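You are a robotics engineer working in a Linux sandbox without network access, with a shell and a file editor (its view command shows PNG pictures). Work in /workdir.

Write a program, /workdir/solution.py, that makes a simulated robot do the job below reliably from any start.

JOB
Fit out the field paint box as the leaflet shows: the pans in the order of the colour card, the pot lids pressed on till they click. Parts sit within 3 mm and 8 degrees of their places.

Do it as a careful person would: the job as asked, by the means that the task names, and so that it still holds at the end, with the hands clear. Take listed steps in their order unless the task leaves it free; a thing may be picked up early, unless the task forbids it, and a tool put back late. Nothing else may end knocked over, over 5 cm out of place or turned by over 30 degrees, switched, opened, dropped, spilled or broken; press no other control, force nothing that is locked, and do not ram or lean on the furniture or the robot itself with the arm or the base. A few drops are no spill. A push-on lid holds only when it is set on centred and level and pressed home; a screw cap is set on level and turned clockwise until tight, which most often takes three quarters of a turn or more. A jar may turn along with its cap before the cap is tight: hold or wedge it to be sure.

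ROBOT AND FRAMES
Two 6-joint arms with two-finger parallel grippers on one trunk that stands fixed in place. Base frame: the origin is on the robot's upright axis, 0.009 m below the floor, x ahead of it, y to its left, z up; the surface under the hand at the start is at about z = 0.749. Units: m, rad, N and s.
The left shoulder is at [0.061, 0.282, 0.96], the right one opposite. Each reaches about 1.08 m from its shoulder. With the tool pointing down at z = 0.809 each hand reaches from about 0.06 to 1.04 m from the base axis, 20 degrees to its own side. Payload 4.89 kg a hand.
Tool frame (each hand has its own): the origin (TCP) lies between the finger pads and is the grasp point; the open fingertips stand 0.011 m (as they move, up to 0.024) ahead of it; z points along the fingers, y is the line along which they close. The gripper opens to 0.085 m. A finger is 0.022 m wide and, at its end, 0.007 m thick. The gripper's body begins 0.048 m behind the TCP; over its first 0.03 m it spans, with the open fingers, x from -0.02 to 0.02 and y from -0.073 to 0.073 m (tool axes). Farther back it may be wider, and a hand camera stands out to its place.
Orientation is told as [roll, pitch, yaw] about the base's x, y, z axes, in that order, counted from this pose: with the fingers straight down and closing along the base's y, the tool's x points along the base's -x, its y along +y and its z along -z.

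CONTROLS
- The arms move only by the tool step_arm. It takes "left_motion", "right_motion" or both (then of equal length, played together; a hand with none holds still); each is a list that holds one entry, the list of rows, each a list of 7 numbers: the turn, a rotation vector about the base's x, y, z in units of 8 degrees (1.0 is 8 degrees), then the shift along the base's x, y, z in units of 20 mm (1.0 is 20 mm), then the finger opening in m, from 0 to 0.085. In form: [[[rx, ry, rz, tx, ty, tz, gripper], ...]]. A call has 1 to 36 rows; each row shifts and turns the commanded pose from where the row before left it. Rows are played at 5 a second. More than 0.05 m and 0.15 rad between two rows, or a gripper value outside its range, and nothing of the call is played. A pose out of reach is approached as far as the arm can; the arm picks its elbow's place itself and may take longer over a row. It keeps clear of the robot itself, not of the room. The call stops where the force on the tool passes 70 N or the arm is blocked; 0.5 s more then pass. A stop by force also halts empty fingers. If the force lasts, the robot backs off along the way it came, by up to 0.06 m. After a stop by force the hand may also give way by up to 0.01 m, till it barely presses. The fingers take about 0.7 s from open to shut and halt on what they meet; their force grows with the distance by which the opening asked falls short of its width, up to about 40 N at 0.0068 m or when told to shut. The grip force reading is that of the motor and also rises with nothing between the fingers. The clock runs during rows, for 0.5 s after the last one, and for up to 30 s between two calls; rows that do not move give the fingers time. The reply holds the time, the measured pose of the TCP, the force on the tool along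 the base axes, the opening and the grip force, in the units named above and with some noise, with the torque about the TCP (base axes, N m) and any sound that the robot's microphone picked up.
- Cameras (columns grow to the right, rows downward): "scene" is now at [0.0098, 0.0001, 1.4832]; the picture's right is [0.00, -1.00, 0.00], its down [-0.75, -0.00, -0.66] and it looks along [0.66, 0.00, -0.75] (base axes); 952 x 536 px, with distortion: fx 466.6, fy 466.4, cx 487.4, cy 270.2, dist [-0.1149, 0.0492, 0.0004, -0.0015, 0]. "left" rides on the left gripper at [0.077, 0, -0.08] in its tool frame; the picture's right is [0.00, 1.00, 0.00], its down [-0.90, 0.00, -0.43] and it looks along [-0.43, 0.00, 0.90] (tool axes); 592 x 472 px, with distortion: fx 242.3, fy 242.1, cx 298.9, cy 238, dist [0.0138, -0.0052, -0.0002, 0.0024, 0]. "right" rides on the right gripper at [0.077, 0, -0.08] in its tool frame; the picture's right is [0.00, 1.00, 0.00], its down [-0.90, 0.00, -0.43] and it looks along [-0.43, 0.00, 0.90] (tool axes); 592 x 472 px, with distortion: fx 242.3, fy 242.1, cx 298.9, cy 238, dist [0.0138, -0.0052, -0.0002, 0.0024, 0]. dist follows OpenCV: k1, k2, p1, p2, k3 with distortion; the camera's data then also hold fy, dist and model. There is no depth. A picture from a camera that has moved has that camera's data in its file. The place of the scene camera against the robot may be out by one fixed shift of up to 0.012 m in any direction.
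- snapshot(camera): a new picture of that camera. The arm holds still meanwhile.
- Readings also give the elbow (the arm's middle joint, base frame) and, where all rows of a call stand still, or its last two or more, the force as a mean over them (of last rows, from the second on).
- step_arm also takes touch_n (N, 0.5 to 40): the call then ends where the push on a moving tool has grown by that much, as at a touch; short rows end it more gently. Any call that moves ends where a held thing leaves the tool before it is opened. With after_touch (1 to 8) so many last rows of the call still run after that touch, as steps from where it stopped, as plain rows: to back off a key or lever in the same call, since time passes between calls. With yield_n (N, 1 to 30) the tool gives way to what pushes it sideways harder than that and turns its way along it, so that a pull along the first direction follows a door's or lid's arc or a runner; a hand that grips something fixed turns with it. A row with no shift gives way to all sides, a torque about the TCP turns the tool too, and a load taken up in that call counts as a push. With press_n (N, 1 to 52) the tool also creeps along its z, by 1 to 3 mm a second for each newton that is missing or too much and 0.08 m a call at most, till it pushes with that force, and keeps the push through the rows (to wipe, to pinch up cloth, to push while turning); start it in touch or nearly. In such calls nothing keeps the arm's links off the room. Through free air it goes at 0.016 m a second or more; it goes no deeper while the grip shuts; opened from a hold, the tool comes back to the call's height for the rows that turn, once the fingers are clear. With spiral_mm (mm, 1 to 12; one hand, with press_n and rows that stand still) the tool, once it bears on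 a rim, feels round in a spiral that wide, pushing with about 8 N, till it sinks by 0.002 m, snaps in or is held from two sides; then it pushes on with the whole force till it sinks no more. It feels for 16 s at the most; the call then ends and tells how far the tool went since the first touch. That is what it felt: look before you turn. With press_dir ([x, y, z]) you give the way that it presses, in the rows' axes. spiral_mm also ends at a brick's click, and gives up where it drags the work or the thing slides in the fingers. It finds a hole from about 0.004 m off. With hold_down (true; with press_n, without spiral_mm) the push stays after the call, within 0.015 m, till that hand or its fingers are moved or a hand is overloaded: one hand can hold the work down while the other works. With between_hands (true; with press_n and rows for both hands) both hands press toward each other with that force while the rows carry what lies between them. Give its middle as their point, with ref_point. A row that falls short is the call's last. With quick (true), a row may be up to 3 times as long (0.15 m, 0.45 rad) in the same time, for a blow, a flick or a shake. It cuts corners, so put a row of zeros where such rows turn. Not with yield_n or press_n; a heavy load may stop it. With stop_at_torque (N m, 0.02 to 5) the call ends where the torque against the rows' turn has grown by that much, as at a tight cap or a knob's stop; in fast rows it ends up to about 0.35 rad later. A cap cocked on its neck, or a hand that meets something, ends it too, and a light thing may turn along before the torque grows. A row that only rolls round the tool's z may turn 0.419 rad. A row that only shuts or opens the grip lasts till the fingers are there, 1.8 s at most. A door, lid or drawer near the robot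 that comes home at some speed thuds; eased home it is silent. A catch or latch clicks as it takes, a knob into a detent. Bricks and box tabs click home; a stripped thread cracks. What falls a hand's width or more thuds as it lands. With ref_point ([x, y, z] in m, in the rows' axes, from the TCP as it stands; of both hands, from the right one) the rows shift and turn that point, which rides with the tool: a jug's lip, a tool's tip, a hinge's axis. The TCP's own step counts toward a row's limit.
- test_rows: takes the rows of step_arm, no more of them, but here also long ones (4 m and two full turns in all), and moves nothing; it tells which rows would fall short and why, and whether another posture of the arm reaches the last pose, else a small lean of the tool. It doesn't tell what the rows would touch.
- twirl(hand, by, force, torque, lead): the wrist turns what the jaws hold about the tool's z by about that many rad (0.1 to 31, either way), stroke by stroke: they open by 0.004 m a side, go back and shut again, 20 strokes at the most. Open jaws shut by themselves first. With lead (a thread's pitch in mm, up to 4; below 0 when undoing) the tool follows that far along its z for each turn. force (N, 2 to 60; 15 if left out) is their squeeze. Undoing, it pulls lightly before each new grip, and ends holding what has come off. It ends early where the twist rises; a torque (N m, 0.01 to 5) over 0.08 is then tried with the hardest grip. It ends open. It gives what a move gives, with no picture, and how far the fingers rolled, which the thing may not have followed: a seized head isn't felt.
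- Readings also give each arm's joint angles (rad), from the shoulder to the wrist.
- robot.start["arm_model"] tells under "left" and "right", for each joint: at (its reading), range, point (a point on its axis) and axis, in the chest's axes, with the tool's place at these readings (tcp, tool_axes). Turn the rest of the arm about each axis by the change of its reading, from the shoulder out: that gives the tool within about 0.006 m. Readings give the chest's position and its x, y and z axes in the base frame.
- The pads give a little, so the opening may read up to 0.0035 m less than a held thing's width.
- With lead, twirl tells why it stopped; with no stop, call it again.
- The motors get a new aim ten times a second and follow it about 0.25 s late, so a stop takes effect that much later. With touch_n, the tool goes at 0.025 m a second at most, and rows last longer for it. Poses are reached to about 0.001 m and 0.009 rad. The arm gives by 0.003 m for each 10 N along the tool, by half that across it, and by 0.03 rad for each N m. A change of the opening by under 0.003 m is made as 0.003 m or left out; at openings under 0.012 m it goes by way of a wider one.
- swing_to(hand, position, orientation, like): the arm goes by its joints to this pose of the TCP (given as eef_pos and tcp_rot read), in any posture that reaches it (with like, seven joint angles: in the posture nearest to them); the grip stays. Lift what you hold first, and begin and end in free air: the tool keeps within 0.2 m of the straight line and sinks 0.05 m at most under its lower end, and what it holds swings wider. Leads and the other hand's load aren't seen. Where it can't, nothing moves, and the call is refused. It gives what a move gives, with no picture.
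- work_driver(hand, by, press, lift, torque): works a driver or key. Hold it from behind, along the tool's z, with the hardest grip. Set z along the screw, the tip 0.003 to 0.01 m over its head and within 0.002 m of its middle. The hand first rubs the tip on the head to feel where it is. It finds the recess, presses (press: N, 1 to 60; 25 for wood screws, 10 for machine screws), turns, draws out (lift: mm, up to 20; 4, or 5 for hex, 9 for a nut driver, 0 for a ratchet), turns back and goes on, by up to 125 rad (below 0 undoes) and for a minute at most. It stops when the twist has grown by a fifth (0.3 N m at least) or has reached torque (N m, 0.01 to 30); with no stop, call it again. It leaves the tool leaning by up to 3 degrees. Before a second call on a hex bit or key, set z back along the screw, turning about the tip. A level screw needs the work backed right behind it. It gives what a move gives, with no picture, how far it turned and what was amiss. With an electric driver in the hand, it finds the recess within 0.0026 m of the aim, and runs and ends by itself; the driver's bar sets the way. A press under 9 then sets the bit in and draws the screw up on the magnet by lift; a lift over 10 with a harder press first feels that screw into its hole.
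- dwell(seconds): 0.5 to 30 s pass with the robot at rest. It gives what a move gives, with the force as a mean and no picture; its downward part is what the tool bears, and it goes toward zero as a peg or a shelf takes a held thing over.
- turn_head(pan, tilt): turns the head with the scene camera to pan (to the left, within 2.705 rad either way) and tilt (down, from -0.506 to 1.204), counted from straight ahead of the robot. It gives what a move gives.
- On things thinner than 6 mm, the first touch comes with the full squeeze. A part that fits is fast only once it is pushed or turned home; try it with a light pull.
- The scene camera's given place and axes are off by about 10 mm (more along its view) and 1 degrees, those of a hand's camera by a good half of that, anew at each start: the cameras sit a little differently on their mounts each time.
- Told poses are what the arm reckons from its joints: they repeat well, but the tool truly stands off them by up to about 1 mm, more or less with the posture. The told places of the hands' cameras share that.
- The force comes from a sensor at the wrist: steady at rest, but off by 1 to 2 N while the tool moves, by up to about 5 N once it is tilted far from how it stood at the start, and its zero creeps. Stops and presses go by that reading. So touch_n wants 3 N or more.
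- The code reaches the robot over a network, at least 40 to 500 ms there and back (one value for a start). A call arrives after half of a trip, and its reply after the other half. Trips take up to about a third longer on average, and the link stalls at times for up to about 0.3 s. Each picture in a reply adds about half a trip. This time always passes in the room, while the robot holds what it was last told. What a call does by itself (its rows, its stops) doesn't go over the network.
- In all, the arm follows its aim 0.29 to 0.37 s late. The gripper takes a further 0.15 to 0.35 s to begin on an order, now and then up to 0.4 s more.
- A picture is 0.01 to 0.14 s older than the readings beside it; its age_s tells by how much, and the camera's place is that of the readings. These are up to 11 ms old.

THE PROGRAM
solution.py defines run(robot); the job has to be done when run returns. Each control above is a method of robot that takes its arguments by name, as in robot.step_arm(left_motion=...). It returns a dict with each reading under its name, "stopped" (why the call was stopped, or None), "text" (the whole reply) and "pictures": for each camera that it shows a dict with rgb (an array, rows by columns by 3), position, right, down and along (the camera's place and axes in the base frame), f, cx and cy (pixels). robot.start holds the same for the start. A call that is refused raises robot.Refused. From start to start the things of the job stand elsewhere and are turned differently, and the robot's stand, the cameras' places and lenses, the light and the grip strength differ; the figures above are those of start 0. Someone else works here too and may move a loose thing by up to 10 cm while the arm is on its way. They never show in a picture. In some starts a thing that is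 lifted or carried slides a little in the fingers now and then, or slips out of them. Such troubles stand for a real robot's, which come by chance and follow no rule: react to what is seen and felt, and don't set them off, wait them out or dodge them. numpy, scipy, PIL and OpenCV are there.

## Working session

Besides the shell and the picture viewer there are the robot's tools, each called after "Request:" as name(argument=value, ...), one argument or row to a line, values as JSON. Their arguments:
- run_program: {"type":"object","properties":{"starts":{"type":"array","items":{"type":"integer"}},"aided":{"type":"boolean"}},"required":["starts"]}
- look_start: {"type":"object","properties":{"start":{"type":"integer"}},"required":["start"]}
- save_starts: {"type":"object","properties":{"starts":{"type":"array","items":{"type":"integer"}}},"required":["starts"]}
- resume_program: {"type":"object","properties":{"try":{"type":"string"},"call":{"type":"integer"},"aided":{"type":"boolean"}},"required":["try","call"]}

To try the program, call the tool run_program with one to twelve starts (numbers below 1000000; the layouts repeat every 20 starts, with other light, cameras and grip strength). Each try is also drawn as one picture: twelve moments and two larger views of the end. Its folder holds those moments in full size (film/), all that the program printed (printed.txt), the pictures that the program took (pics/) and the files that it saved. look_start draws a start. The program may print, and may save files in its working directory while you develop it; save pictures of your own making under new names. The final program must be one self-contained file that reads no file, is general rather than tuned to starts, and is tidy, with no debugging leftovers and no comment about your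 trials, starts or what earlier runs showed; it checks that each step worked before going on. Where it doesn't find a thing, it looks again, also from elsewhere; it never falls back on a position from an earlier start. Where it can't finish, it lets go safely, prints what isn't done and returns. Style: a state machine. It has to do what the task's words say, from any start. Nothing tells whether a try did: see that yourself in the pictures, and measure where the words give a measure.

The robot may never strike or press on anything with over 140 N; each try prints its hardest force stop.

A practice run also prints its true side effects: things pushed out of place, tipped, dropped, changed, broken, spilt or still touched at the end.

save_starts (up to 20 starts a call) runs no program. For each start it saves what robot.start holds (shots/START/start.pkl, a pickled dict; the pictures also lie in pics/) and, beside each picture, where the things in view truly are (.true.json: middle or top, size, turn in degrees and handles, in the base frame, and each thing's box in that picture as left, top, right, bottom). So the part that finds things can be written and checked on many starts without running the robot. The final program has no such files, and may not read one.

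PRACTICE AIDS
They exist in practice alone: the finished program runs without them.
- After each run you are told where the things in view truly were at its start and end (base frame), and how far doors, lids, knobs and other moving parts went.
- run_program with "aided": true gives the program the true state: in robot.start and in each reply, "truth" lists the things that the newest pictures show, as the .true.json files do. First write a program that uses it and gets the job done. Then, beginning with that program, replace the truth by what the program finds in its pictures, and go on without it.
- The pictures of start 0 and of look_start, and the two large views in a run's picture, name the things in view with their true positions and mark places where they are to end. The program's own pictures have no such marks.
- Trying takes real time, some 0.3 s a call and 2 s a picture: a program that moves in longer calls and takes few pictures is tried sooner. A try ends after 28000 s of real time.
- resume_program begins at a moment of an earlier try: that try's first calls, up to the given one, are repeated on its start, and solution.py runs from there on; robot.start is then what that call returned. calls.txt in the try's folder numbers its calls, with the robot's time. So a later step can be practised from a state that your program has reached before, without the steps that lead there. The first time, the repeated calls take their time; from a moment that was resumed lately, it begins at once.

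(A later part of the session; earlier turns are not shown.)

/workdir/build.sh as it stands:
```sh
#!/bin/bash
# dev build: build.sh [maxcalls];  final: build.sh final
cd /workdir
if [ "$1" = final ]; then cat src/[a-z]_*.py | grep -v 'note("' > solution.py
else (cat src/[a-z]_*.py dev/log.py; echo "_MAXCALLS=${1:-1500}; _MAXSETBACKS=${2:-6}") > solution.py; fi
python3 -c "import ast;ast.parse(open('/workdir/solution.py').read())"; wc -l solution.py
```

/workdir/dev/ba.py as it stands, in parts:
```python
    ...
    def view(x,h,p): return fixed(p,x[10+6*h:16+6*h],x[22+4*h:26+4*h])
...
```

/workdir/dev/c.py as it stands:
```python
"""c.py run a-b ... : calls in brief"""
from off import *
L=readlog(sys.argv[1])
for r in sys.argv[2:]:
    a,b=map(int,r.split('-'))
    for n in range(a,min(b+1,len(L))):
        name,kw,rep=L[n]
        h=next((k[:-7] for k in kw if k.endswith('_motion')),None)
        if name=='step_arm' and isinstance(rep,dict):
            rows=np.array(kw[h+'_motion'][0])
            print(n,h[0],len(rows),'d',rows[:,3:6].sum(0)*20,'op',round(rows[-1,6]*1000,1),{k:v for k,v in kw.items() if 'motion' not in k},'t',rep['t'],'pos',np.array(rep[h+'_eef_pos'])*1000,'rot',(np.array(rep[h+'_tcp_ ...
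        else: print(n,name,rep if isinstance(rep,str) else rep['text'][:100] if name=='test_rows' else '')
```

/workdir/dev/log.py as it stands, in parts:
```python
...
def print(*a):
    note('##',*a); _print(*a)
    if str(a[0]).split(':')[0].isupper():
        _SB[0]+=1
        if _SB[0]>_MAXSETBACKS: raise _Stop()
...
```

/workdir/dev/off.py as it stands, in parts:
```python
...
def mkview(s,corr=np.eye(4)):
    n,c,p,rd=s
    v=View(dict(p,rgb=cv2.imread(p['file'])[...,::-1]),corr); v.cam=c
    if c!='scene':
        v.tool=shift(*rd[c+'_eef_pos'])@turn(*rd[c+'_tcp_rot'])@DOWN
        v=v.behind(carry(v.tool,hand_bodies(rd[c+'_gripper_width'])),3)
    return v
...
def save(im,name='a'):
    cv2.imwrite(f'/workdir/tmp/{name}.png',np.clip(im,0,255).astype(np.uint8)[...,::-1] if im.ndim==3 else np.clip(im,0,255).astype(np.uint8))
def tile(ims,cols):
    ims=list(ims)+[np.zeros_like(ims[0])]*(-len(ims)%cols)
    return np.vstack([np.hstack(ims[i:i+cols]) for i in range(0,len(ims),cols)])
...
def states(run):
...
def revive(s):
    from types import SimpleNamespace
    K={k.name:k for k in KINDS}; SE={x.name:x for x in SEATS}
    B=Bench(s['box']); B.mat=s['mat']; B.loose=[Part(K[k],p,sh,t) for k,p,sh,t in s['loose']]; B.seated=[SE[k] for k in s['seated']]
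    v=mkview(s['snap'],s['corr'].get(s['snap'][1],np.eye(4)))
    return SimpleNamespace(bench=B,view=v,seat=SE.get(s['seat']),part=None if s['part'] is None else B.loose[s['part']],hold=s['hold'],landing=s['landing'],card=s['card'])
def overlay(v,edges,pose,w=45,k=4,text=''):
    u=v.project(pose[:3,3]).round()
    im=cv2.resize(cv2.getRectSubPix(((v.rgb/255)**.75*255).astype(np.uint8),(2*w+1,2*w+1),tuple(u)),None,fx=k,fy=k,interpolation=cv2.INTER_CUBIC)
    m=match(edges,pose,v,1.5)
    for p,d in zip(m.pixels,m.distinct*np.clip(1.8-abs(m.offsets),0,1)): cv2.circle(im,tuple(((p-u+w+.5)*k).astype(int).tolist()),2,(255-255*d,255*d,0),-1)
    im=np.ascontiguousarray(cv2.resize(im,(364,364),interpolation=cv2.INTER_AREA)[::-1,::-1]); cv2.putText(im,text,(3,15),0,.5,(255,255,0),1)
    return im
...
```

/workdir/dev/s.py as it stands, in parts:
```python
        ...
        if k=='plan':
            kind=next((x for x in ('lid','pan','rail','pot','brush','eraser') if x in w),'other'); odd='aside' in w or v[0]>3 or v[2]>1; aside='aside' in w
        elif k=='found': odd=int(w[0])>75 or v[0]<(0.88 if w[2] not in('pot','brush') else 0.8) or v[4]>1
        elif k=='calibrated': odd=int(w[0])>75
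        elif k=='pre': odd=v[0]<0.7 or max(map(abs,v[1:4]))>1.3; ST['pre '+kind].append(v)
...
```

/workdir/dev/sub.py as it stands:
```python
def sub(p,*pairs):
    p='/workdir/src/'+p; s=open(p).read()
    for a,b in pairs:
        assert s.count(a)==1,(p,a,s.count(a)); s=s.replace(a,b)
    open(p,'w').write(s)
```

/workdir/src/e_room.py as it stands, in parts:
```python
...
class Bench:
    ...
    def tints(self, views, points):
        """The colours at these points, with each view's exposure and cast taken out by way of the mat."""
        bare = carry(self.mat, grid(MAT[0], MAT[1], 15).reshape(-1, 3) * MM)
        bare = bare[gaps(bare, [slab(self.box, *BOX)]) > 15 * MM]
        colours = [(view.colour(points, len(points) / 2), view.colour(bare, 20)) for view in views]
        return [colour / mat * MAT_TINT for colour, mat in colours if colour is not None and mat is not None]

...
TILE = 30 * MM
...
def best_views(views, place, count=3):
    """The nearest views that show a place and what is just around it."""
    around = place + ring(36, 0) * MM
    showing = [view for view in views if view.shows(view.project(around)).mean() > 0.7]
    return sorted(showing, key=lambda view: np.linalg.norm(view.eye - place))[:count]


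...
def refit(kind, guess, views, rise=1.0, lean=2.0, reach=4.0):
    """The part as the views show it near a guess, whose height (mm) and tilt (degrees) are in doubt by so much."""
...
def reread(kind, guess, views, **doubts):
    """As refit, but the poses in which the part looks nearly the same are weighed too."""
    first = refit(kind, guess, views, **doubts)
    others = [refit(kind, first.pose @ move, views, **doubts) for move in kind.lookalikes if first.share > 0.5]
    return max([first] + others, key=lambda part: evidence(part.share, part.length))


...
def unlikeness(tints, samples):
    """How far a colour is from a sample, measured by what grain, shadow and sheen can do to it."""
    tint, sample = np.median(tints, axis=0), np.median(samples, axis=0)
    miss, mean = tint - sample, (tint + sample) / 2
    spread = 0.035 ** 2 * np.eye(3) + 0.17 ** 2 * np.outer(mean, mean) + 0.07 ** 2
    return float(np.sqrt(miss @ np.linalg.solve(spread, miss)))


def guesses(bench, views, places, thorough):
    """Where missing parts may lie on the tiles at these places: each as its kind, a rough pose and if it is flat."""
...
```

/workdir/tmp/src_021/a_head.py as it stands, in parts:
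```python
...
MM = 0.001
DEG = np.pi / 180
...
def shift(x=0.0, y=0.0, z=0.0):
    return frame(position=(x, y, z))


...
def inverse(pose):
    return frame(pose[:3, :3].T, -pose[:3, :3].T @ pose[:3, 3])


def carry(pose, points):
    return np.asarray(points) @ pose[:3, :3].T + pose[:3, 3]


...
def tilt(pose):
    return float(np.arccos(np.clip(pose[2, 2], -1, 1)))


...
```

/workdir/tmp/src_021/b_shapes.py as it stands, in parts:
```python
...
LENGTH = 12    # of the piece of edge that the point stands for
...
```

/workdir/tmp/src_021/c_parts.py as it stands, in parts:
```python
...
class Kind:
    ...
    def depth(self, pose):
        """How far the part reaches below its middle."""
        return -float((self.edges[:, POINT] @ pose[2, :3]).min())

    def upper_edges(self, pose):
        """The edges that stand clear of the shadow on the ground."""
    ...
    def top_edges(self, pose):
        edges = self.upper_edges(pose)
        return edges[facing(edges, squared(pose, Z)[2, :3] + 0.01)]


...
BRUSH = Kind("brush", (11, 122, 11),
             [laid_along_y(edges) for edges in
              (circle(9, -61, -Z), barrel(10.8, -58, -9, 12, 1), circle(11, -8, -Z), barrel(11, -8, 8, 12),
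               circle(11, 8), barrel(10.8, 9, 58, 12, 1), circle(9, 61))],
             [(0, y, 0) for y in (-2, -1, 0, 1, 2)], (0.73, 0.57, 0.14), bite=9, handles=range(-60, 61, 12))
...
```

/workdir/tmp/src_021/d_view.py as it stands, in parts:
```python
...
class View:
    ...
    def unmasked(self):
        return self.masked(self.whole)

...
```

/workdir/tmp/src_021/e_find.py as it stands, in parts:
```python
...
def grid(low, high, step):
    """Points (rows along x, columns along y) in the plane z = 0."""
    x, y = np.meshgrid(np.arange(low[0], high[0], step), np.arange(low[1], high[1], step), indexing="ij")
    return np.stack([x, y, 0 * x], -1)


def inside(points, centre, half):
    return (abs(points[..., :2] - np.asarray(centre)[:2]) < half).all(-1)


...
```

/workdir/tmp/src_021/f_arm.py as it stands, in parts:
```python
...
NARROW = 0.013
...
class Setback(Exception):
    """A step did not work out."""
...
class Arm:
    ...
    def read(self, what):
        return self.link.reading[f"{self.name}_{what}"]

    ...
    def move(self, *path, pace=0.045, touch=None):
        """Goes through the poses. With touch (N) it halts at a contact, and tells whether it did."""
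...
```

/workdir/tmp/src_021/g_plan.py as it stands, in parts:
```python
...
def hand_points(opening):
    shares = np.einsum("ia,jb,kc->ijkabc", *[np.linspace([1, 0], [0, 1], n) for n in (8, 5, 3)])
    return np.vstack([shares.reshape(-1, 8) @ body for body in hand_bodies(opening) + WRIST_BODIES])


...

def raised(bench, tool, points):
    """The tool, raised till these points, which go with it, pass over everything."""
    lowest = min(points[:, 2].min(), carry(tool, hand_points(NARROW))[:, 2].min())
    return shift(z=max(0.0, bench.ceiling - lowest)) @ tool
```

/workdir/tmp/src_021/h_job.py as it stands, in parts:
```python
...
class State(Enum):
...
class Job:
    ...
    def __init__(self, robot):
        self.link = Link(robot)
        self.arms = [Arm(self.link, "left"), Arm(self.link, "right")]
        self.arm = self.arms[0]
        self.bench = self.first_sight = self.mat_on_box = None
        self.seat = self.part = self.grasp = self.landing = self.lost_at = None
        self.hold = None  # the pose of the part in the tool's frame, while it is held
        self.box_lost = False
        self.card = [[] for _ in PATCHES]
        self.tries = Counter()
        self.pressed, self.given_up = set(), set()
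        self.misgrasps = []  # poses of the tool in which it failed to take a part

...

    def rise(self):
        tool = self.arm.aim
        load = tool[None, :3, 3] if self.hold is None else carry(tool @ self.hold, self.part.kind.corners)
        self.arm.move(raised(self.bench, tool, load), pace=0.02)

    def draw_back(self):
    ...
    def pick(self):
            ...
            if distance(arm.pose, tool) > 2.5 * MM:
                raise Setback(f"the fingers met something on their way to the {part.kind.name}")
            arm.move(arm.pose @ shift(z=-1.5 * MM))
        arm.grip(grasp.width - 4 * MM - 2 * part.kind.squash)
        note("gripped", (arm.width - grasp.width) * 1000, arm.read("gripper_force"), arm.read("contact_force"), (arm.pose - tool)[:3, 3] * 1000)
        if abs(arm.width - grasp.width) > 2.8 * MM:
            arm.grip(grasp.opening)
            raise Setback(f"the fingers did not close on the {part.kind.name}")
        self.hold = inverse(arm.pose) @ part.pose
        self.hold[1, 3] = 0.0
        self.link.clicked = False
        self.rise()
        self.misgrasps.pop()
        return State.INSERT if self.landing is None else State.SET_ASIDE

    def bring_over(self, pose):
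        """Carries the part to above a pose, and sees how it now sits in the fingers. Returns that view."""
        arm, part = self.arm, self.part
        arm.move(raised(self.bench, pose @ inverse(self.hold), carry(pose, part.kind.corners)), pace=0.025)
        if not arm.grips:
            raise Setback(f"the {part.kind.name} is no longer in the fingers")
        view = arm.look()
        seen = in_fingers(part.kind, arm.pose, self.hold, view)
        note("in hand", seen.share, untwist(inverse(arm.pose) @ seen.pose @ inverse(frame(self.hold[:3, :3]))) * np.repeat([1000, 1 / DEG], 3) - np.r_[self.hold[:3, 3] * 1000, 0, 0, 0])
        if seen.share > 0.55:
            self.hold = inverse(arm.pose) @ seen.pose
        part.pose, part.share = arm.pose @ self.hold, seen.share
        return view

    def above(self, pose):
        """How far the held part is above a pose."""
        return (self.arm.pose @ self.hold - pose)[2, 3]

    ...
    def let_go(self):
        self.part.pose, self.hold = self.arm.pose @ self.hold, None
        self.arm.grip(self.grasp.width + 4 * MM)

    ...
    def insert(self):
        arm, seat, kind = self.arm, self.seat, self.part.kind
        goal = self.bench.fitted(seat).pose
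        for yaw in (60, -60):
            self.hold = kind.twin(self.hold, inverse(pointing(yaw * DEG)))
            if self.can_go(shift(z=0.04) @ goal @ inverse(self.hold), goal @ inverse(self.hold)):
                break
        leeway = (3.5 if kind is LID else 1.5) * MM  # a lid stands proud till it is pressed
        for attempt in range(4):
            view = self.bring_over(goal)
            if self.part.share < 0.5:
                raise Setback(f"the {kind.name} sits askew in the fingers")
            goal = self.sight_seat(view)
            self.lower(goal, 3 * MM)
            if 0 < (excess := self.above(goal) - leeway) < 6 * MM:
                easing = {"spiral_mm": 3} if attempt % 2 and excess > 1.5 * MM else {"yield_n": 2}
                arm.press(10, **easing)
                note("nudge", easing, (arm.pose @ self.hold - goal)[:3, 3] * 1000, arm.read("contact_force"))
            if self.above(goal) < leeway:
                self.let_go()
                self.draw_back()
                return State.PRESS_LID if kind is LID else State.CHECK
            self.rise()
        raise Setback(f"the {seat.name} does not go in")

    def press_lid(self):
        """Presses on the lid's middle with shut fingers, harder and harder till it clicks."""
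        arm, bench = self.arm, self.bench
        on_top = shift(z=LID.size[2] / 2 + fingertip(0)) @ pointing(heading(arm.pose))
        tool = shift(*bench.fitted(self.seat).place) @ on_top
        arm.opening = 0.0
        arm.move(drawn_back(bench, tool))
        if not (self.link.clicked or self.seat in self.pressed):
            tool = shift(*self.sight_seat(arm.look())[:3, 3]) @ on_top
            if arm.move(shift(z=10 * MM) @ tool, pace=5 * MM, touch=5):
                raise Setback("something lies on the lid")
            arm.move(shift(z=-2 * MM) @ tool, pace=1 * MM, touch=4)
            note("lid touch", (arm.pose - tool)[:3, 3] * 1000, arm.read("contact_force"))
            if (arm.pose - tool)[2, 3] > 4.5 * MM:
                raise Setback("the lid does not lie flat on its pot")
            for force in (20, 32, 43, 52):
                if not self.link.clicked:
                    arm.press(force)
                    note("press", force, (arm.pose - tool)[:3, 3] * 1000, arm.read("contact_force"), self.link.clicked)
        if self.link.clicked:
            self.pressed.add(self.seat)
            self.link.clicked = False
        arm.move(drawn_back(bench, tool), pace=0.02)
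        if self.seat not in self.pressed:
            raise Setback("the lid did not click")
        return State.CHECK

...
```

View /workdir/tmp/a.png

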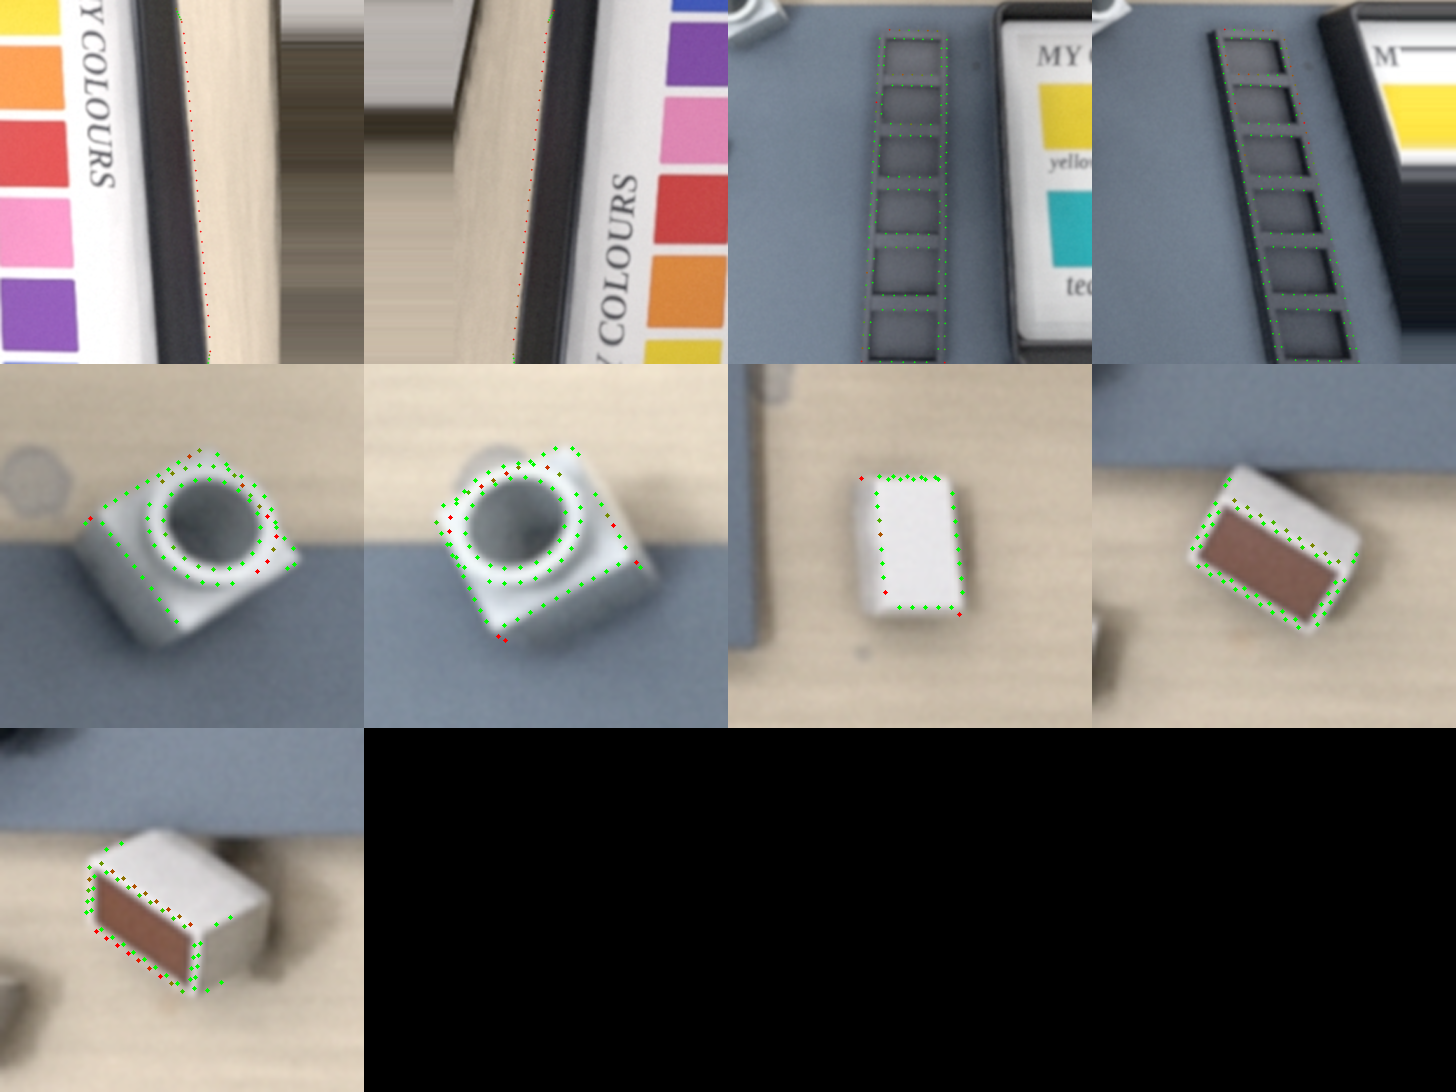

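```bash
cd /workdir/dev && export OMP_NUM_THREADS=1 && sed -i "s/odd='aside' in w or v\[0\]>3 or v\[2\]>1;/odd='aside' in w or v[1]>1;/; s/        elif k=='calibrated'/        elif k=='way': odd=v[0]>20\n        elif k=='calibrated'/" s.py && python3 s.py 021 > ../tmp/o1.txt; cp ../tmp/a.png ../tmp/b.png; python3 c.py 021_start32 861-863 | cut -c1-260; python3 c.py 021_start22 751-754 | cut -c1-220; cat > t7.py <<'E'
from bm import *
ims=[]
for run,later in (('021_start22',722),('021_start32',200)):
    S=states(run); ns=[n for n in S if n<=71]; last=S[min(k for k in S if k>72)]; r=revive(last); b=r.bench
    q=revive(S[min(k for k in S if k>later)]).bench.loose[-1]; kind=q.kind
    V=[mkview(S[k]['snap'],last['corr']['right']) for k in ns if S[k]['snap'][1]=='right']
    near=best_views(V,q.place,4); p=reread(kind,q.pose,near,rise=3,lean=8); print(run,kind.name,len(near),p.share,p.length/len(near)/kind.top_edges(p.pose)[:,LENGTH].sum())
    print([unlikeness([x],[kind.tint]) for x in b.tints(near,p.skin)],b.tints(near,p.skin))
    tiles = grid((-0.245, -0.015), (0.2, 0.47), TILE).reshape(-1, 3); pl = carry(b.mat, tiles * [1, -1, 1]); pl=pl[inside(pl,p.place,0.02)]
    for k,ps,fl in guesses(b,V,pl,False): print(' ',k.name,(ps[:3,3]-p.place)*1000,round(tilt(ps)/DEG),fl,round(refit(k,ps,near,rise=3,lean=8).share,2))
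    ims+=[overlay(v,kind.upper_edges(p.pose),p.pose,w=110 if kind is BRUSH else 45) for v in near[:3]]
S=states('021_start22'); r=revive(S[755]); ims.append(overlay(r.view.unmasked(),BRUSH.edges,mkview(S[755]['snap']).tool@r.hold,w=200))
save(tile(ims,4))
E
python3 t7.py
```

```text
861 l 12 d [ -1.05  -3.02 -44.75] op 20.0 {'touch_n': 6} t 1515.9 pos [538.1 -53.5 798.9] rot [-0.1  3.1 74.5] F [0.1, 0.2, 0.4] w 19.9 0.0  
862 l 3 d [0. 0. 0.] op 7.0 {} t 1518.0 pos [537.8 -53.6 802.4] rot [-0.2  3.1 74.5] F [0.2, 0.3, -0.8] w 11.9 0.1 row 3 (left hand): the held thing left the tool 
863 l 5 d [ 0.    0.   42.02] op 7.0 {} t 1519.9 pos [538.1 -53.6 844.7] rot [-0.2  3.1 74.5] F [0.2, -0.1, -0.5] w 5.9 0.0  
751 r 3 d [0. 0. 0.] op 7.0 {} t 1325.2 pos [ 522.  -238.8  804.8] rot [  0.1 -22.   34.3] F [0.0, 0.5, 0.2] w 11.5 23.1  
752 r 6 d [ 0.    0.   67.78] op 7.0 {} t 1327.1 pos [ 521.7 -238.8  872.8] rot [  0.1 -22.   34.3] F [0.3, 0.4, -0.1] w 11.5 22.8  
753 test_rows every row is in reach
754 r 11 d [ 15.65 178.67 -20.94] op 7.0 {} t 1330.0 pos [536.8 -59.4 851.8] rot [ 0.1 -0.2 83.8] F [0.1, -0.3, 0.8] w 11.2 21.4  
021_start22 brush 4 0.915637381752717 1012.1934578067674
[0.326718007970657, 1.7961288989789463, 3.01678957249029, 2.533916028097317] [array([0.69, 0.54, 0.14]), array([0.51, 0.39, 0.09]), array([1.28, 1.02, 0.38]), array([1.18, 0.94, 0.31])]
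  brush [ 0.79 -1.76  0.48] 0 True 0.74
021_start32 pan 4 0.736364556192026 795.7988563504828
[13.517557270523271, 13.65943695482839, 9.510585014138186, 1.8684499678284239] [array([0.14, 0.21, 0.56]), array([0.15, 0.22, 0.58]), array([0.36, 0.39, 0.64]), array([1.03, 1.02, 0.95])]
  pan [-0.4  -0.77 -1.05] 35 False 0.74
  pan [-0.4  -0.77 -0.23] 145 False 0.39
  pan [-2.4   5.23  1.21] 108 False 0.44
  pan [-0.4   1.23 -0.76] 67 False 0.26
  pan [-0.4   1.23 -8.15] 0 True 0.3
  pan [-4.4  13.23  2.7 ] 115 False 0.3
  pan [-2.76 -2.68 -5.65] 90 True 0.22
  pan [-2.76 -2.68 -5.65] 90 False 0.22
  pan [-2.76 -2.68 -4.94] 162 False 0.55
  pan [-2.76 -2.68 -8.15] 180 True 0.31
  pan [-2.76 -2.68 -5.38] 18 False 0.35
  pan [-2.76 -2.68 -5.65] 90 True 0.33
  pan [-2.49 -1.13 -1.05] 35 False 0.74
  pan [-0.49 -1.13 -0.23] 145 False 0.44
  pan [-0.49  0.87  0.1 ] 72 False 0.3
  pan [-2.49  2.87  0.62] 113 False 0.44
  pan [-2.49  8.87 -5.65] 90 True 0.27
  pan [ 3.51  2.87 -5.65] 90 True 0.27
```

View /workdir/tmp/b.png

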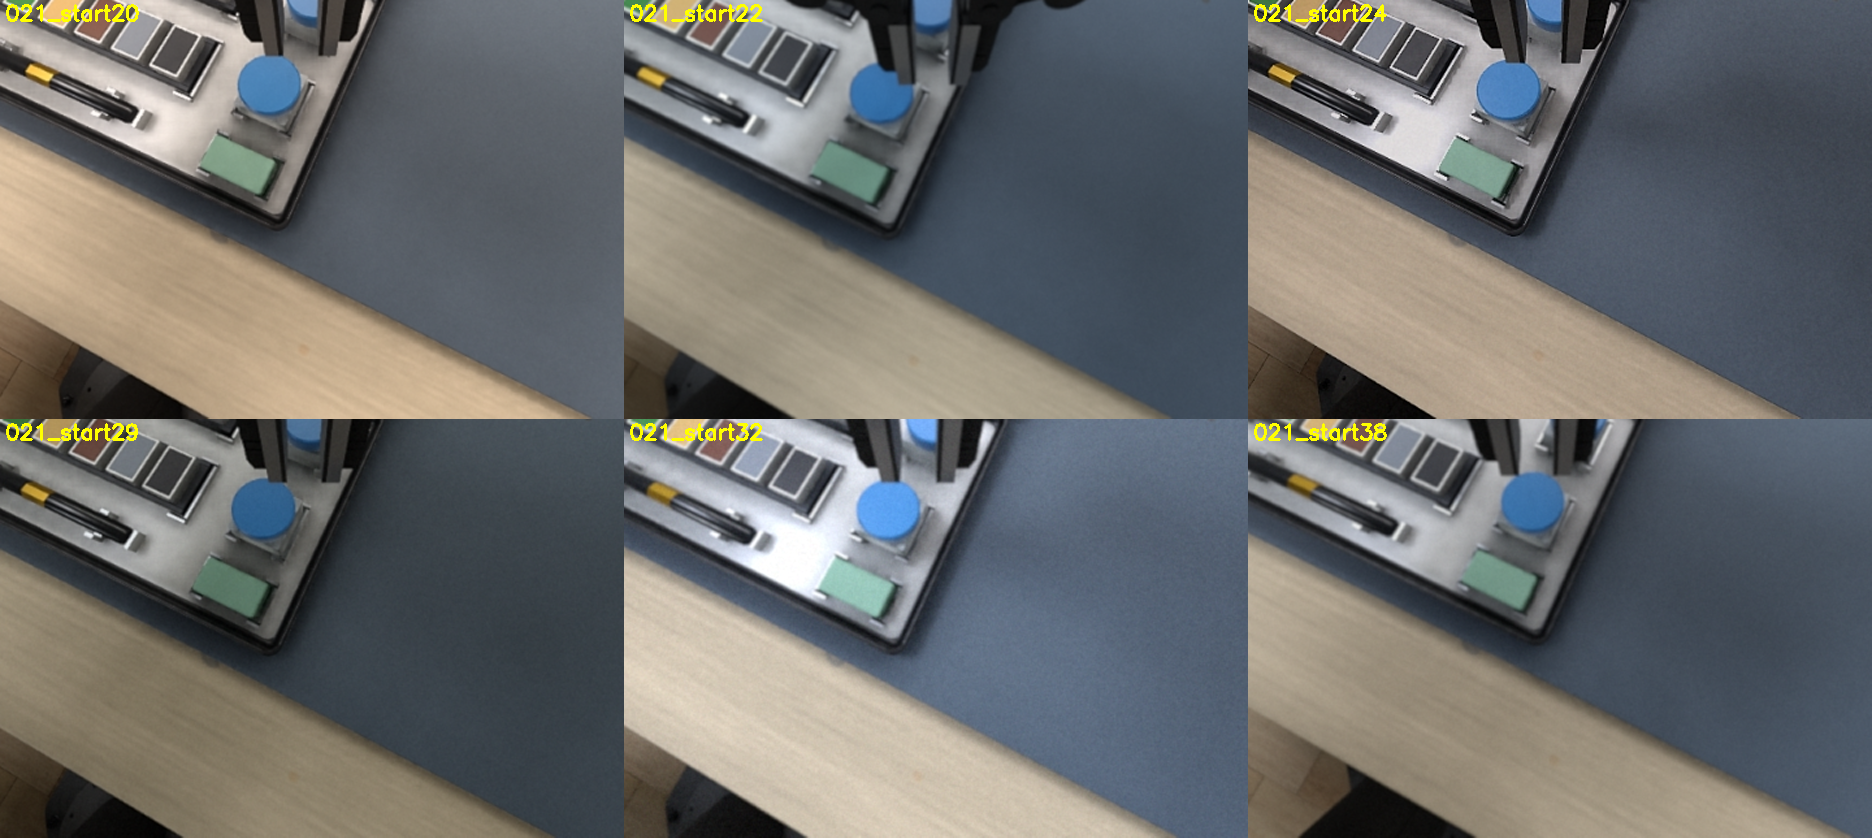

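View /workdir/tmp/a.png

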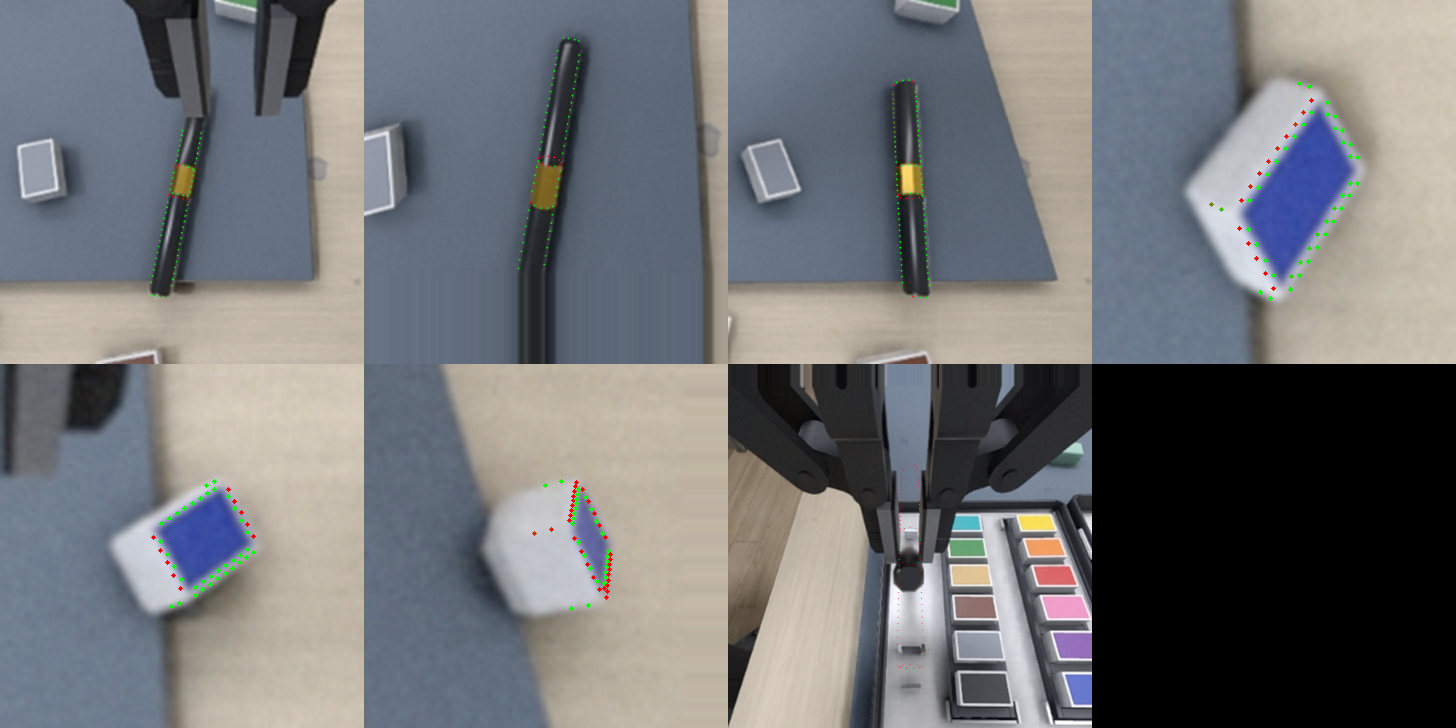

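```bash
cd /workdir && cat runs/01[5-9]*/notes.txt runs/02*/notes.txt | grep -E "lid touch" | sed 's/[][]//g' | awk '{print $6}' | sort -n | tr '\n' ' '; echo; echo; cat runs/01[5-9]*/notes.txt runs/02*/notes.txt | grep -E " press " | sed 's/[][]//g' | awk '{print $3":"$6":"substr($10,1,1)}' | sort -t: -k1,1n -k2,2n | tr '\n' ' '; echo; for s in 20 29; do awk '/FAULT drop brush/{f=1} f&&c++<22' runs/021_start$s/notes.txt | grep -v " box " | cut -c1-100; done
```

```text
-1.44 1.00 1.22 1.25 1.26 1.31 1.33 1.35 1.41 1.43 1.46 1.46 1.47 1.48 1.49 1.49 1.51 1.51 1.52 1.54 1.55 1.56 1.61 1.63 1.63 1.64 1.65 1.67 1.69 1.73 1.74 1.75 1.75 1.86 1.87 1.88 1.91 1.93 1.94 1.94 1.94 1.96 1.97 1.99 2.00 2.04 2.05 2.07 2.07 2.11 2.19 2.20 2.33 2.52 

20:-3.74:F 20:-0.90:T 20:-0.61:T 20:-0.59:T 20:-0.49:T 20:-0.47:T 20:-0.45:T 20:-0.45:T 20:-0.44:T 20:-0.44:T 20:-0.39:T 20:-0.38:T 20:-0.36:T 20:-0.26:T 20:-0.15:T 20:-0.13:T 20:-0.11:T 20:-0.07:T 20:-0.03:T 20:-0.02:T 20:0.00:T 20:0.03:T 20:0.03:T 20:0.05:T 20:0.06:T 20:0.11:T 20:0.20:T 20:0.22:F 20:0.23:T 20:0.26:T 20:0.27:T 20:0.39:T 20:0.46:F 20:0.49:T 20:0.51:T 20:0.54:T 20:0.55:F 20:0.56:F 20:0.68:F 20:0.71:F 20:0.74:F 20:0.77:F 20:0.79:F 20:0.85:F 20:1.01:F 20:1.03:F 20:1.04:F 20:1.07:F 20:1.23:F 20:1.25:F 20:1.27:F 20:1.34:F 20:1.34:F 20:1.62:F 32:-4.14:F 32:-0.78:T 32:-0.69:T 32:-0.61:T 32:-0.54:T 32:-0.44:T 32:-0.42:T 32:-0.36:T 32:-0.35:T 32:-0.33:T 32:-0.33:T 32:-0.27:T 32:-0.25:T 32:-0.19:T 32:-0.16:T 32:-0.16:T 32:-0.07:T 32:0.05:T 32:0.14:T 32:0.27:T 32:0.42:T 43:-4.34:F 52:-4.44:F 
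710 FAULT drop brush
710 ## INSERT: dropped on purpose
724 found brush 0.92 [-43.30 -40.81 7.25] 1.67
724 way 3.39 3.39 False
725 plan brush right yaw -87.95 lean 1.67  0
727 pre 0.90 [0.33 -0.02 -0.05] 0.21
729 gripped 0.20 18.80 [0.30 0.30 0.80] [0.08 0.63 0.12]
733 in hand 0.77 [-0.23 -0.18 -0.00 -0.00 -0.00 0.19]
735 lowered [-0.19 0.36 -0.51] [0.70 -0.60 4.80] False
738 sits brush 1 0.81 [-0.75 -0.09 -0.13 -0.75 -0.00 0.16]
738 way 0.00 0.00 False
740 plan eraser left yaw 25.40 lean 0.00  0
742 pre 0.98 [-0.08 -0.10 -0.09] 0.26
744 gripped -1.30 17.50 [-0.10 -0.80 -0.20] [-0.37 -0.05 0.10]
749 FAULT drop eraser
749 ## INSERT: dropped on purpose
764 found eraser 0.90 [-51.65 -70.41 8.06] 0.00
764 way 0.00 0.00 False
756 FAULT drop brush
756 ## INSERT: dropped on purpose
770 found brush 0.91 [-55.70 -62.52 9.02] 4.70
770 way 2.91 2.91 False
771 plan brush right yaw 71.71 lean 4.70  0
773 pre 0.87 [0.23 0.72 -0.07] 0.20
775 gripped 0.20 21.00 [-1.30 0.40 -0.20] [0.22 0.04 -0.13]
779 in hand 0.78 [-0.35 0.08 -0.00 0.00 -0.00 0.08]
781 lowered [0.41 0.19 -0.64] [-1.20 0.10 1.10] True
784 sits brush 1 0.86 [0.43 -0.38 -0.19 -1.01 0.00 -0.12]
784 way 0.00 0.00 False
786 plan eraser left yaw 5.24 lean 0.00  0
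788 pre 0.97 [-0.52 -0.32 -0.07] 0.30
790 gripped -1.20 22.80 [0.80 0.20 2.30] [-0.08 -0.42 0.74]
794 in hand 0.76 [-0.03 -0.10 -0.00 -0.00 0.00 0.03]
796 lowered [1.10 -0.08 5.33] [0.70 0.10 0.20] True
797 nudge {'yield_n': 2} [0.94 -0.04 4.94] [0.90 -1.00 9.90]
800 in hand 0.69 [-0.24 -0.02 -0.00 -0.00 0.00 0.05]
```

```bash
cd /workdir/dev && python3 - <<'E'
from sub import sub
sub('h_job.py',
("""    def rise(self):
        tool = self.arm.aim
        load = tool[None, :3, 3] if self.hold is None else carry(tool @ self.hold, self.part.kind.corners)
        self.arm.move(raised(self.bench, tool, load), pace=0.02)
""","""    def aloft(self, tool):
        \"\"\"The tool, raised till the hand and what it holds pass over everything.\"\"\"
        lowest = carry(tool, hand_points(NARROW))[:, 2].min()
        if self.hold is not None:
            kind, pose = self.part.kind, tool @ self.hold
            lowest = min(lowest, pose[2, 3] - (np.linalg.norm(kind.size) / 2 if self.askew else kind.depth(pose)))
        return shift(z=max(0.0, self.bench.ceiling - lowest)) @ tool

    def rise(self):
        self.arm.move(self.aloft(self.arm.aim), pace=0.02)
"""),
("""        self.hold = None  # the pose of the part in the tool's frame, while it is held
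""","""        self.hold = None    # the pose of the part in the tool's frame, while it is held
        self.askew = False  # whether it has left that pose for one that is not known
"""),
("""        self.hold = inverse(arm.pose) @ part.pose
        self.hold[1, 3] = 0.0
        self.link.clicked = False
        self.rise()
        self.misgrasps.pop()
        return State.INSERT if self.landing is None else State.SET_ASIDE
""","""        self.hold = inverse(arm.pose) @ part.pose
        self.hold[1, 3] = 0.0
        self.askew = self.link.clicked = False
        self.rise()
        self.check_grip()
        self.misgrasps.pop()
        return State.INSERT if self.landing is None else State.SET_ASIDE

    def check_grip(self):
        if not self.arm.grips:
            raise Setback(f"the {self.part.kind.name} is no longer in the fingers")
"""),
("""        arm.move(raised(self.bench, pose @ inverse(self.hold), carry(pose, part.kind.corners)), pace=0.025)
        if not arm.grips:
            raise Setback(f"the {part.kind.name} is no longer in the fingers")
""","""        arm.move(self.aloft(pose @ inverse(self.hold)), pace=0.025)
        self.check_grip()
"""),
("        part.pose, part.share = arm.pose @ self.hold, seen.share\n","        self.askew = seen.share < 0.5\n"),
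("            if self.part.share < 0.5:\n","            if self.askew:\n"),
("""arm.read("contact_force"))
            if self.above(goal) < leeway:
                self.let_go()
""","""arm.read("contact_force"))
            self.check_grip()
            if self.above(goal) < leeway:
                self.pressed.discard(seat)
                self.let_go()
"""),
("""self.link.clicked)
        if self.link.clicked:
""","""self.link.clicked)
                if (arm.pose - tool)[2, 3] < -2.7 * MM:
                    raise Setback("the lid is not on its pot")
        if self.link.clicked:
"""))
s=open('/workdir/src/g_plan.py').read()
a=s.index('def raised('); open('/workdir/src/g_plan.py','w').write(s[:a])
E
grep -n "part.pose\b.*=\|\.ceiling" ../src/h_job.py ../src/g_plan.py | head -30
```

```text
../src/h_job.py:81:        return shift(z=max(0.0, self.bench.ceiling - lowest)) @ tool
../src/h_job.py:232:        views = [view for far in (0.08, -0.08) for view in self.look_at(carry(part.pose, far * Z), range_=0.17)]
../src/h_job.py:234:        poses = [kind.settled(refit(kind, part.pose @ turn(x=x), views, lean=4).pose) for x in (0, np.pi)]
../src/h_job.py:237:        part.pose = max(poses, key=lambda pose: evidence(*agreement(hollow, pose, views)))
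../src/h_job.py:260:        return min(parts, key=lambda part: distance(part.pose, self.bench.fitted(seat).pose), default=None)
../src/h_job.py:332:        seen = refit(part.kind, part.pose, views, rise=0.3, lean=0.5)
../src/h_job.py:336:        part.pose = part.kind.settled(seen.pose) if part.kind is not BRUSH else seen.pose
../src/h_job.py:390:        self.part.pose, self.hold = self.arm.pose @ self.hold, None
../src/h_job.py:411:        part.pose = part.kind.settled(seen.pose)
../src/g_plan.py:110:    return tool @ shift(z=-max(45 * MM, (bench.ceiling - lowest) / -tool[2, 2]))
```

```bash
cd /workdir/dev && python3 - <<'E'
from sub import sub
sub('h_job.py',("        self.askew = seen.share < 0.5\n","        part.pose, self.askew = arm.pose @ self.hold, seen.share < 0.5\n"))
E
cd .. && ./build.sh final && awk 'length>120{print FILENAME": "FNR": "length}' solution.py; cat > dev/lint.py <<'E'
import ast,re,collections
src=open('/workdir/solution.py').read(); t=ast.parse(src)
words=collections.Counter(re.findall(r'[A-Za-z_]\w*',src))
loads={n.id for n in ast.walk(t) if isinstance(n,ast.Name) and isinstance(n.ctx,ast.Load)}|{n.attr for n in ast.walk(t) if isinstance(n,ast.Attribute) and isinstance(n.ctx,ast.Load)}
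for n in ast.walk(t):
    if isinstance(n,(ast.FunctionDef,ast.ClassDef)) and n.name not in loads and n.name.upper() not in loads and not n.name.startswith('__'): print('unused def',n.name)
    if isinstance(n,ast.alias) and (n.asname or n.name) not in loads: print('unused import',n.name)
    if isinstance(n,ast.Attribute) and isinstance(n.ctx,ast.Store) and n.attr not in loads: print('unused attr',n.attr)
    if isinstance(n,ast.FunctionDef):
        L={m.id for m in ast.walk(n) if isinstance(m,ast.Name) and isinstance(m.ctx,ast.Load)}
        for m in ast.walk(n):
            if isinstance(m,ast.Name) and isinstance(m.ctx,ast.Store) and m.id not in L and m.id!='_': print('unused local',n.name,m.id)
            if isinstance(m,ast.arg) and m.arg not in L and m.arg!='self': print('unused arg',n.name,m.arg)
for n in t.body:
    if isinstance(n,ast.Assign):
        for m in ast.walk(n):
            if isinstance(m,ast.Name) and isinstance(m.ctx,ast.Store) and m.id not in loads: print('unused const',m.id)
import builtins
defined={n.id for n in ast.walk(t) if isinstance(n,ast.Name) and isinstance(n.ctx,ast.Store)}|{n.name for n in ast.walk(t) if isinstance(n,(ast.FunctionDef,ast.ClassDef,ast.ExceptHandler))}|{n.arg for n in ast.walk(t) if isinstance(n,ast.arg)}|{n.asname or n.name for n in ast.walk(t) if isinstance(n,ast.alias)}|set(dir(builtins))
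print('undefined',{n.id for n in ast.walk(t) if isinstance(n,ast.Name)}-defined)
E
python3 dev/lint.py; sed -n '/^# -* the job/,$p' solution.py | sed -n 296,440p
```

```text
1606 solution.py
solution.py: 285: 121
unused def cast
unused local recalibrate tints
unused local recalibrate tints
undefined set()
            else:
                yield arm, grasp, landing

    def plan(self):
        """Picks the hand and the grasp. A part that cannot go straight to its seat goes by way of the mat."""
        bench, part, out_of_reach = self.bench, self.part, set()
        if part.kind in (PAN, LID) and abs(part.pose[2, 2]) < 0.5:
            self.find_top(part)
        for arm, grasp, landing in self.ways():
            if (arm, grasp) in out_of_reach:
                continue
            self.use(arm)
            tool = part.pose @ grasp.tool
            path = [drawn_back(bench, tool), tool]
            if not self.can_go(*path):
                out_of_reach.add((arm, grasp))
            elif landing is None or self.can_go(*path, shift(z=0.05) @ landing @ grasp.tool, landing @ grasp.tool):
                self.grasp, self.landing = grasp, landing
                return State.PICK
        raise Setback(f"no hand can take the {part.kind.name}")

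    # ---- handling

    def pick(self):
        bench, arm, part, grasp = self.bench, self.arm, self.part, self.grasp
        arm.opening = grasp.opening
        arm.move(drawn_back(bench, part.pose @ grasp.tool))
        views = bench.unhidden([arm.look()], part)
        seen = refit(part.kind, part.pose, views, rise=0.3, lean=0.5)
        if seen.share < 0.6 or distance(seen.pose, part.pose) > 5 * MM:
            raise Setback(f"the {part.kind.name} is not where it was")
        part.pose = part.kind.settled(seen.pose) if part.kind is not BRUSH else seen.pose
        if part.kind is PAN and self.landing is None:
            part.tints += bench.tints(views, part.skin)
            if self.part_for(self.seat) is not part:
                return State.CHOOSE
        tool = part.pose @ grasp.tool
        self.misgrasps.append(tool)
        if arm.move(tool @ shift(z=-25 * MM), tool, pace=5 * MM, touch=6):
            if distance(arm.pose, tool) > 2.5 * MM:
                raise Setback(f"the fingers met something on their way to the {part.kind.name}")
            arm.move(arm.pose @ shift(z=-1.5 * MM))
        arm.grip(grasp.width - 4 * MM - 2 * part.kind.squash)
        if abs(arm.width - grasp.width) > 2.8 * MM:
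            arm.grip(grasp.opening)
            raise Setback(f"the fingers did not close on the {part.kind.name}")
        self.hold = inverse(arm.pose) @ part.pose
        self.hold[1, 3] = 0.0
        self.askew = self.link.clicked = False
        self.rise()
        self.check_grip()
        self.misgrasps.pop()
        return State.INSERT if self.landing is None else State.SET_ASIDE

    def check_grip(self):
        if not self.arm.grips:
            raise Setback(f"the {self.part.kind.name} is no longer in the fingers")

    def bring_over(self, pose):
        """Carries the part to above a pose, and sees how it now sits in the fingers. Returns that view."""
        arm, part = self.arm, self.part
        arm.move(self.aloft(pose @ inverse(self.hold)), pace=0.025)
        self.check_grip()
        view = arm.look()
        seen = in_fingers(part.kind, arm.pose, self.hold, view)
        if seen.share > 0.55:
            self.hold = inverse(arm.pose) @ seen.pose
        part.pose, self.askew = arm.pose @ self.hold, seen.share < 0.5
        return view

    def above(self, pose):
        """How far the held part is above a pose."""
        return (self.arm.pose @ self.hold - pose)[2, 3]

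    def lower(self, pose, beyond):
        """Lowers the held part to the pose and on by beyond, till it bears."""
        tool = pose @ inverse(self.hold)
        if not self.arm.move(shift(z=20 * MM) @ tool, shift(z=10 * MM) @ tool, pace=5 * MM, touch=6):
            self.arm.move(shift(z=-beyond) @ tool, pace=1 * MM, touch=5)

    def let_go(self):
        self.part.pose, self.hold = self.arm.pose @ self.hold, None
        self.arm.grip(self.grasp.width + 4 * MM)

    def put_down(self):
        """Lowers what the hand holds till it bears, right where it is, and lets go."""
        if self.arm.grips:
            drop = self.above(self.bench.mat) + 10 * MM
            self.arm.move(shift(z=-drop) @ self.arm.aim, pace=2 * MM, touch=4)
        self.let_go()

    def set_aside(self):
        bench, part = self.bench, self.part
        self.bring_over(self.landing)
        self.lower(self.landing, 5 * MM)
        self.let_go()
        self.draw_back()
        views = bench.unhidden(self.look_around(part.place), part)
        seen = reread(part.kind, self.landing, views)
        if seen.share < SURE:
            raise Setback(f"the {part.kind.name} did not stay as it was put down")
        part.pose = part.kind.settled(seen.pose)
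        if part.shows_paint:
            part.tints += bench.tints(views, part.skin)
        return State.FIND_BOX if self.box_lost else State.CHOOSE

    def insert(self):
        arm, seat, kind = self.arm, self.seat, self.part.kind
        goal = self.bench.fitted(seat).pose
        for yaw in (60, -60):
            self.hold = kind.twin(self.hold, inverse(pointing(yaw * DEG)))
            if self.can_go(shift(z=0.04) @ goal @ inverse(self.hold), goal @ inverse(self.hold)):
                break
        leeway = (3.5 if kind is LID else 1.5) * MM  # a lid stands proud till it is pressed
        for attempt in range(4):
            view = self.bring_over(goal)
            if self.askew:
                raise Setback(f"the {kind.name} sits askew in the fingers")
            goal = self.sight_seat(view)
            self.lower(goal, 3 * MM)
            if 0 < (excess := self.above(goal) - leeway) < 6 * MM:
                easing = {"spiral_mm": 3} if attempt % 2 and excess > 1.5 * MM else {"yield_n": 2}
                arm.press(10, **easing)
            self.check_grip()
            if self.above(goal) < leeway:
                self.pressed.discard(seat)
                self.let_go()
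                self.draw_back()
                return State.PRESS_LID if kind is LID else State.CHECK
            self.rise()
        raise Setback(f"the {seat.name} does not go in")

    def press_lid(self):
        """Presses on the lid's middle with shut fingers, harder and harder till it clicks."""
        arm, bench = self.arm, self.bench
        on_top = shift(z=LID.size[2] / 2 + fingertip(0)) @ pointing(heading(arm.pose))
        tool = shift(*bench.fitted(self.seat).place) @ on_top
        arm.opening = 0.0
        arm.move(drawn_back(bench, tool))
        if not (self.link.clicked or self.seat in self.pressed):
            tool = shift(*self.sight_seat(arm.look())[:3, 3]) @ on_top
            if arm.move(shift(z=10 * MM) @ tool, pace=5 * MM, touch=5):
                raise Setback("something lies on the lid")
            arm.move(shift(z=-2 * MM) @ tool, pace=1 * MM, touch=4)
            if (arm.pose - tool)[2, 3] > 4.5 * MM:
```

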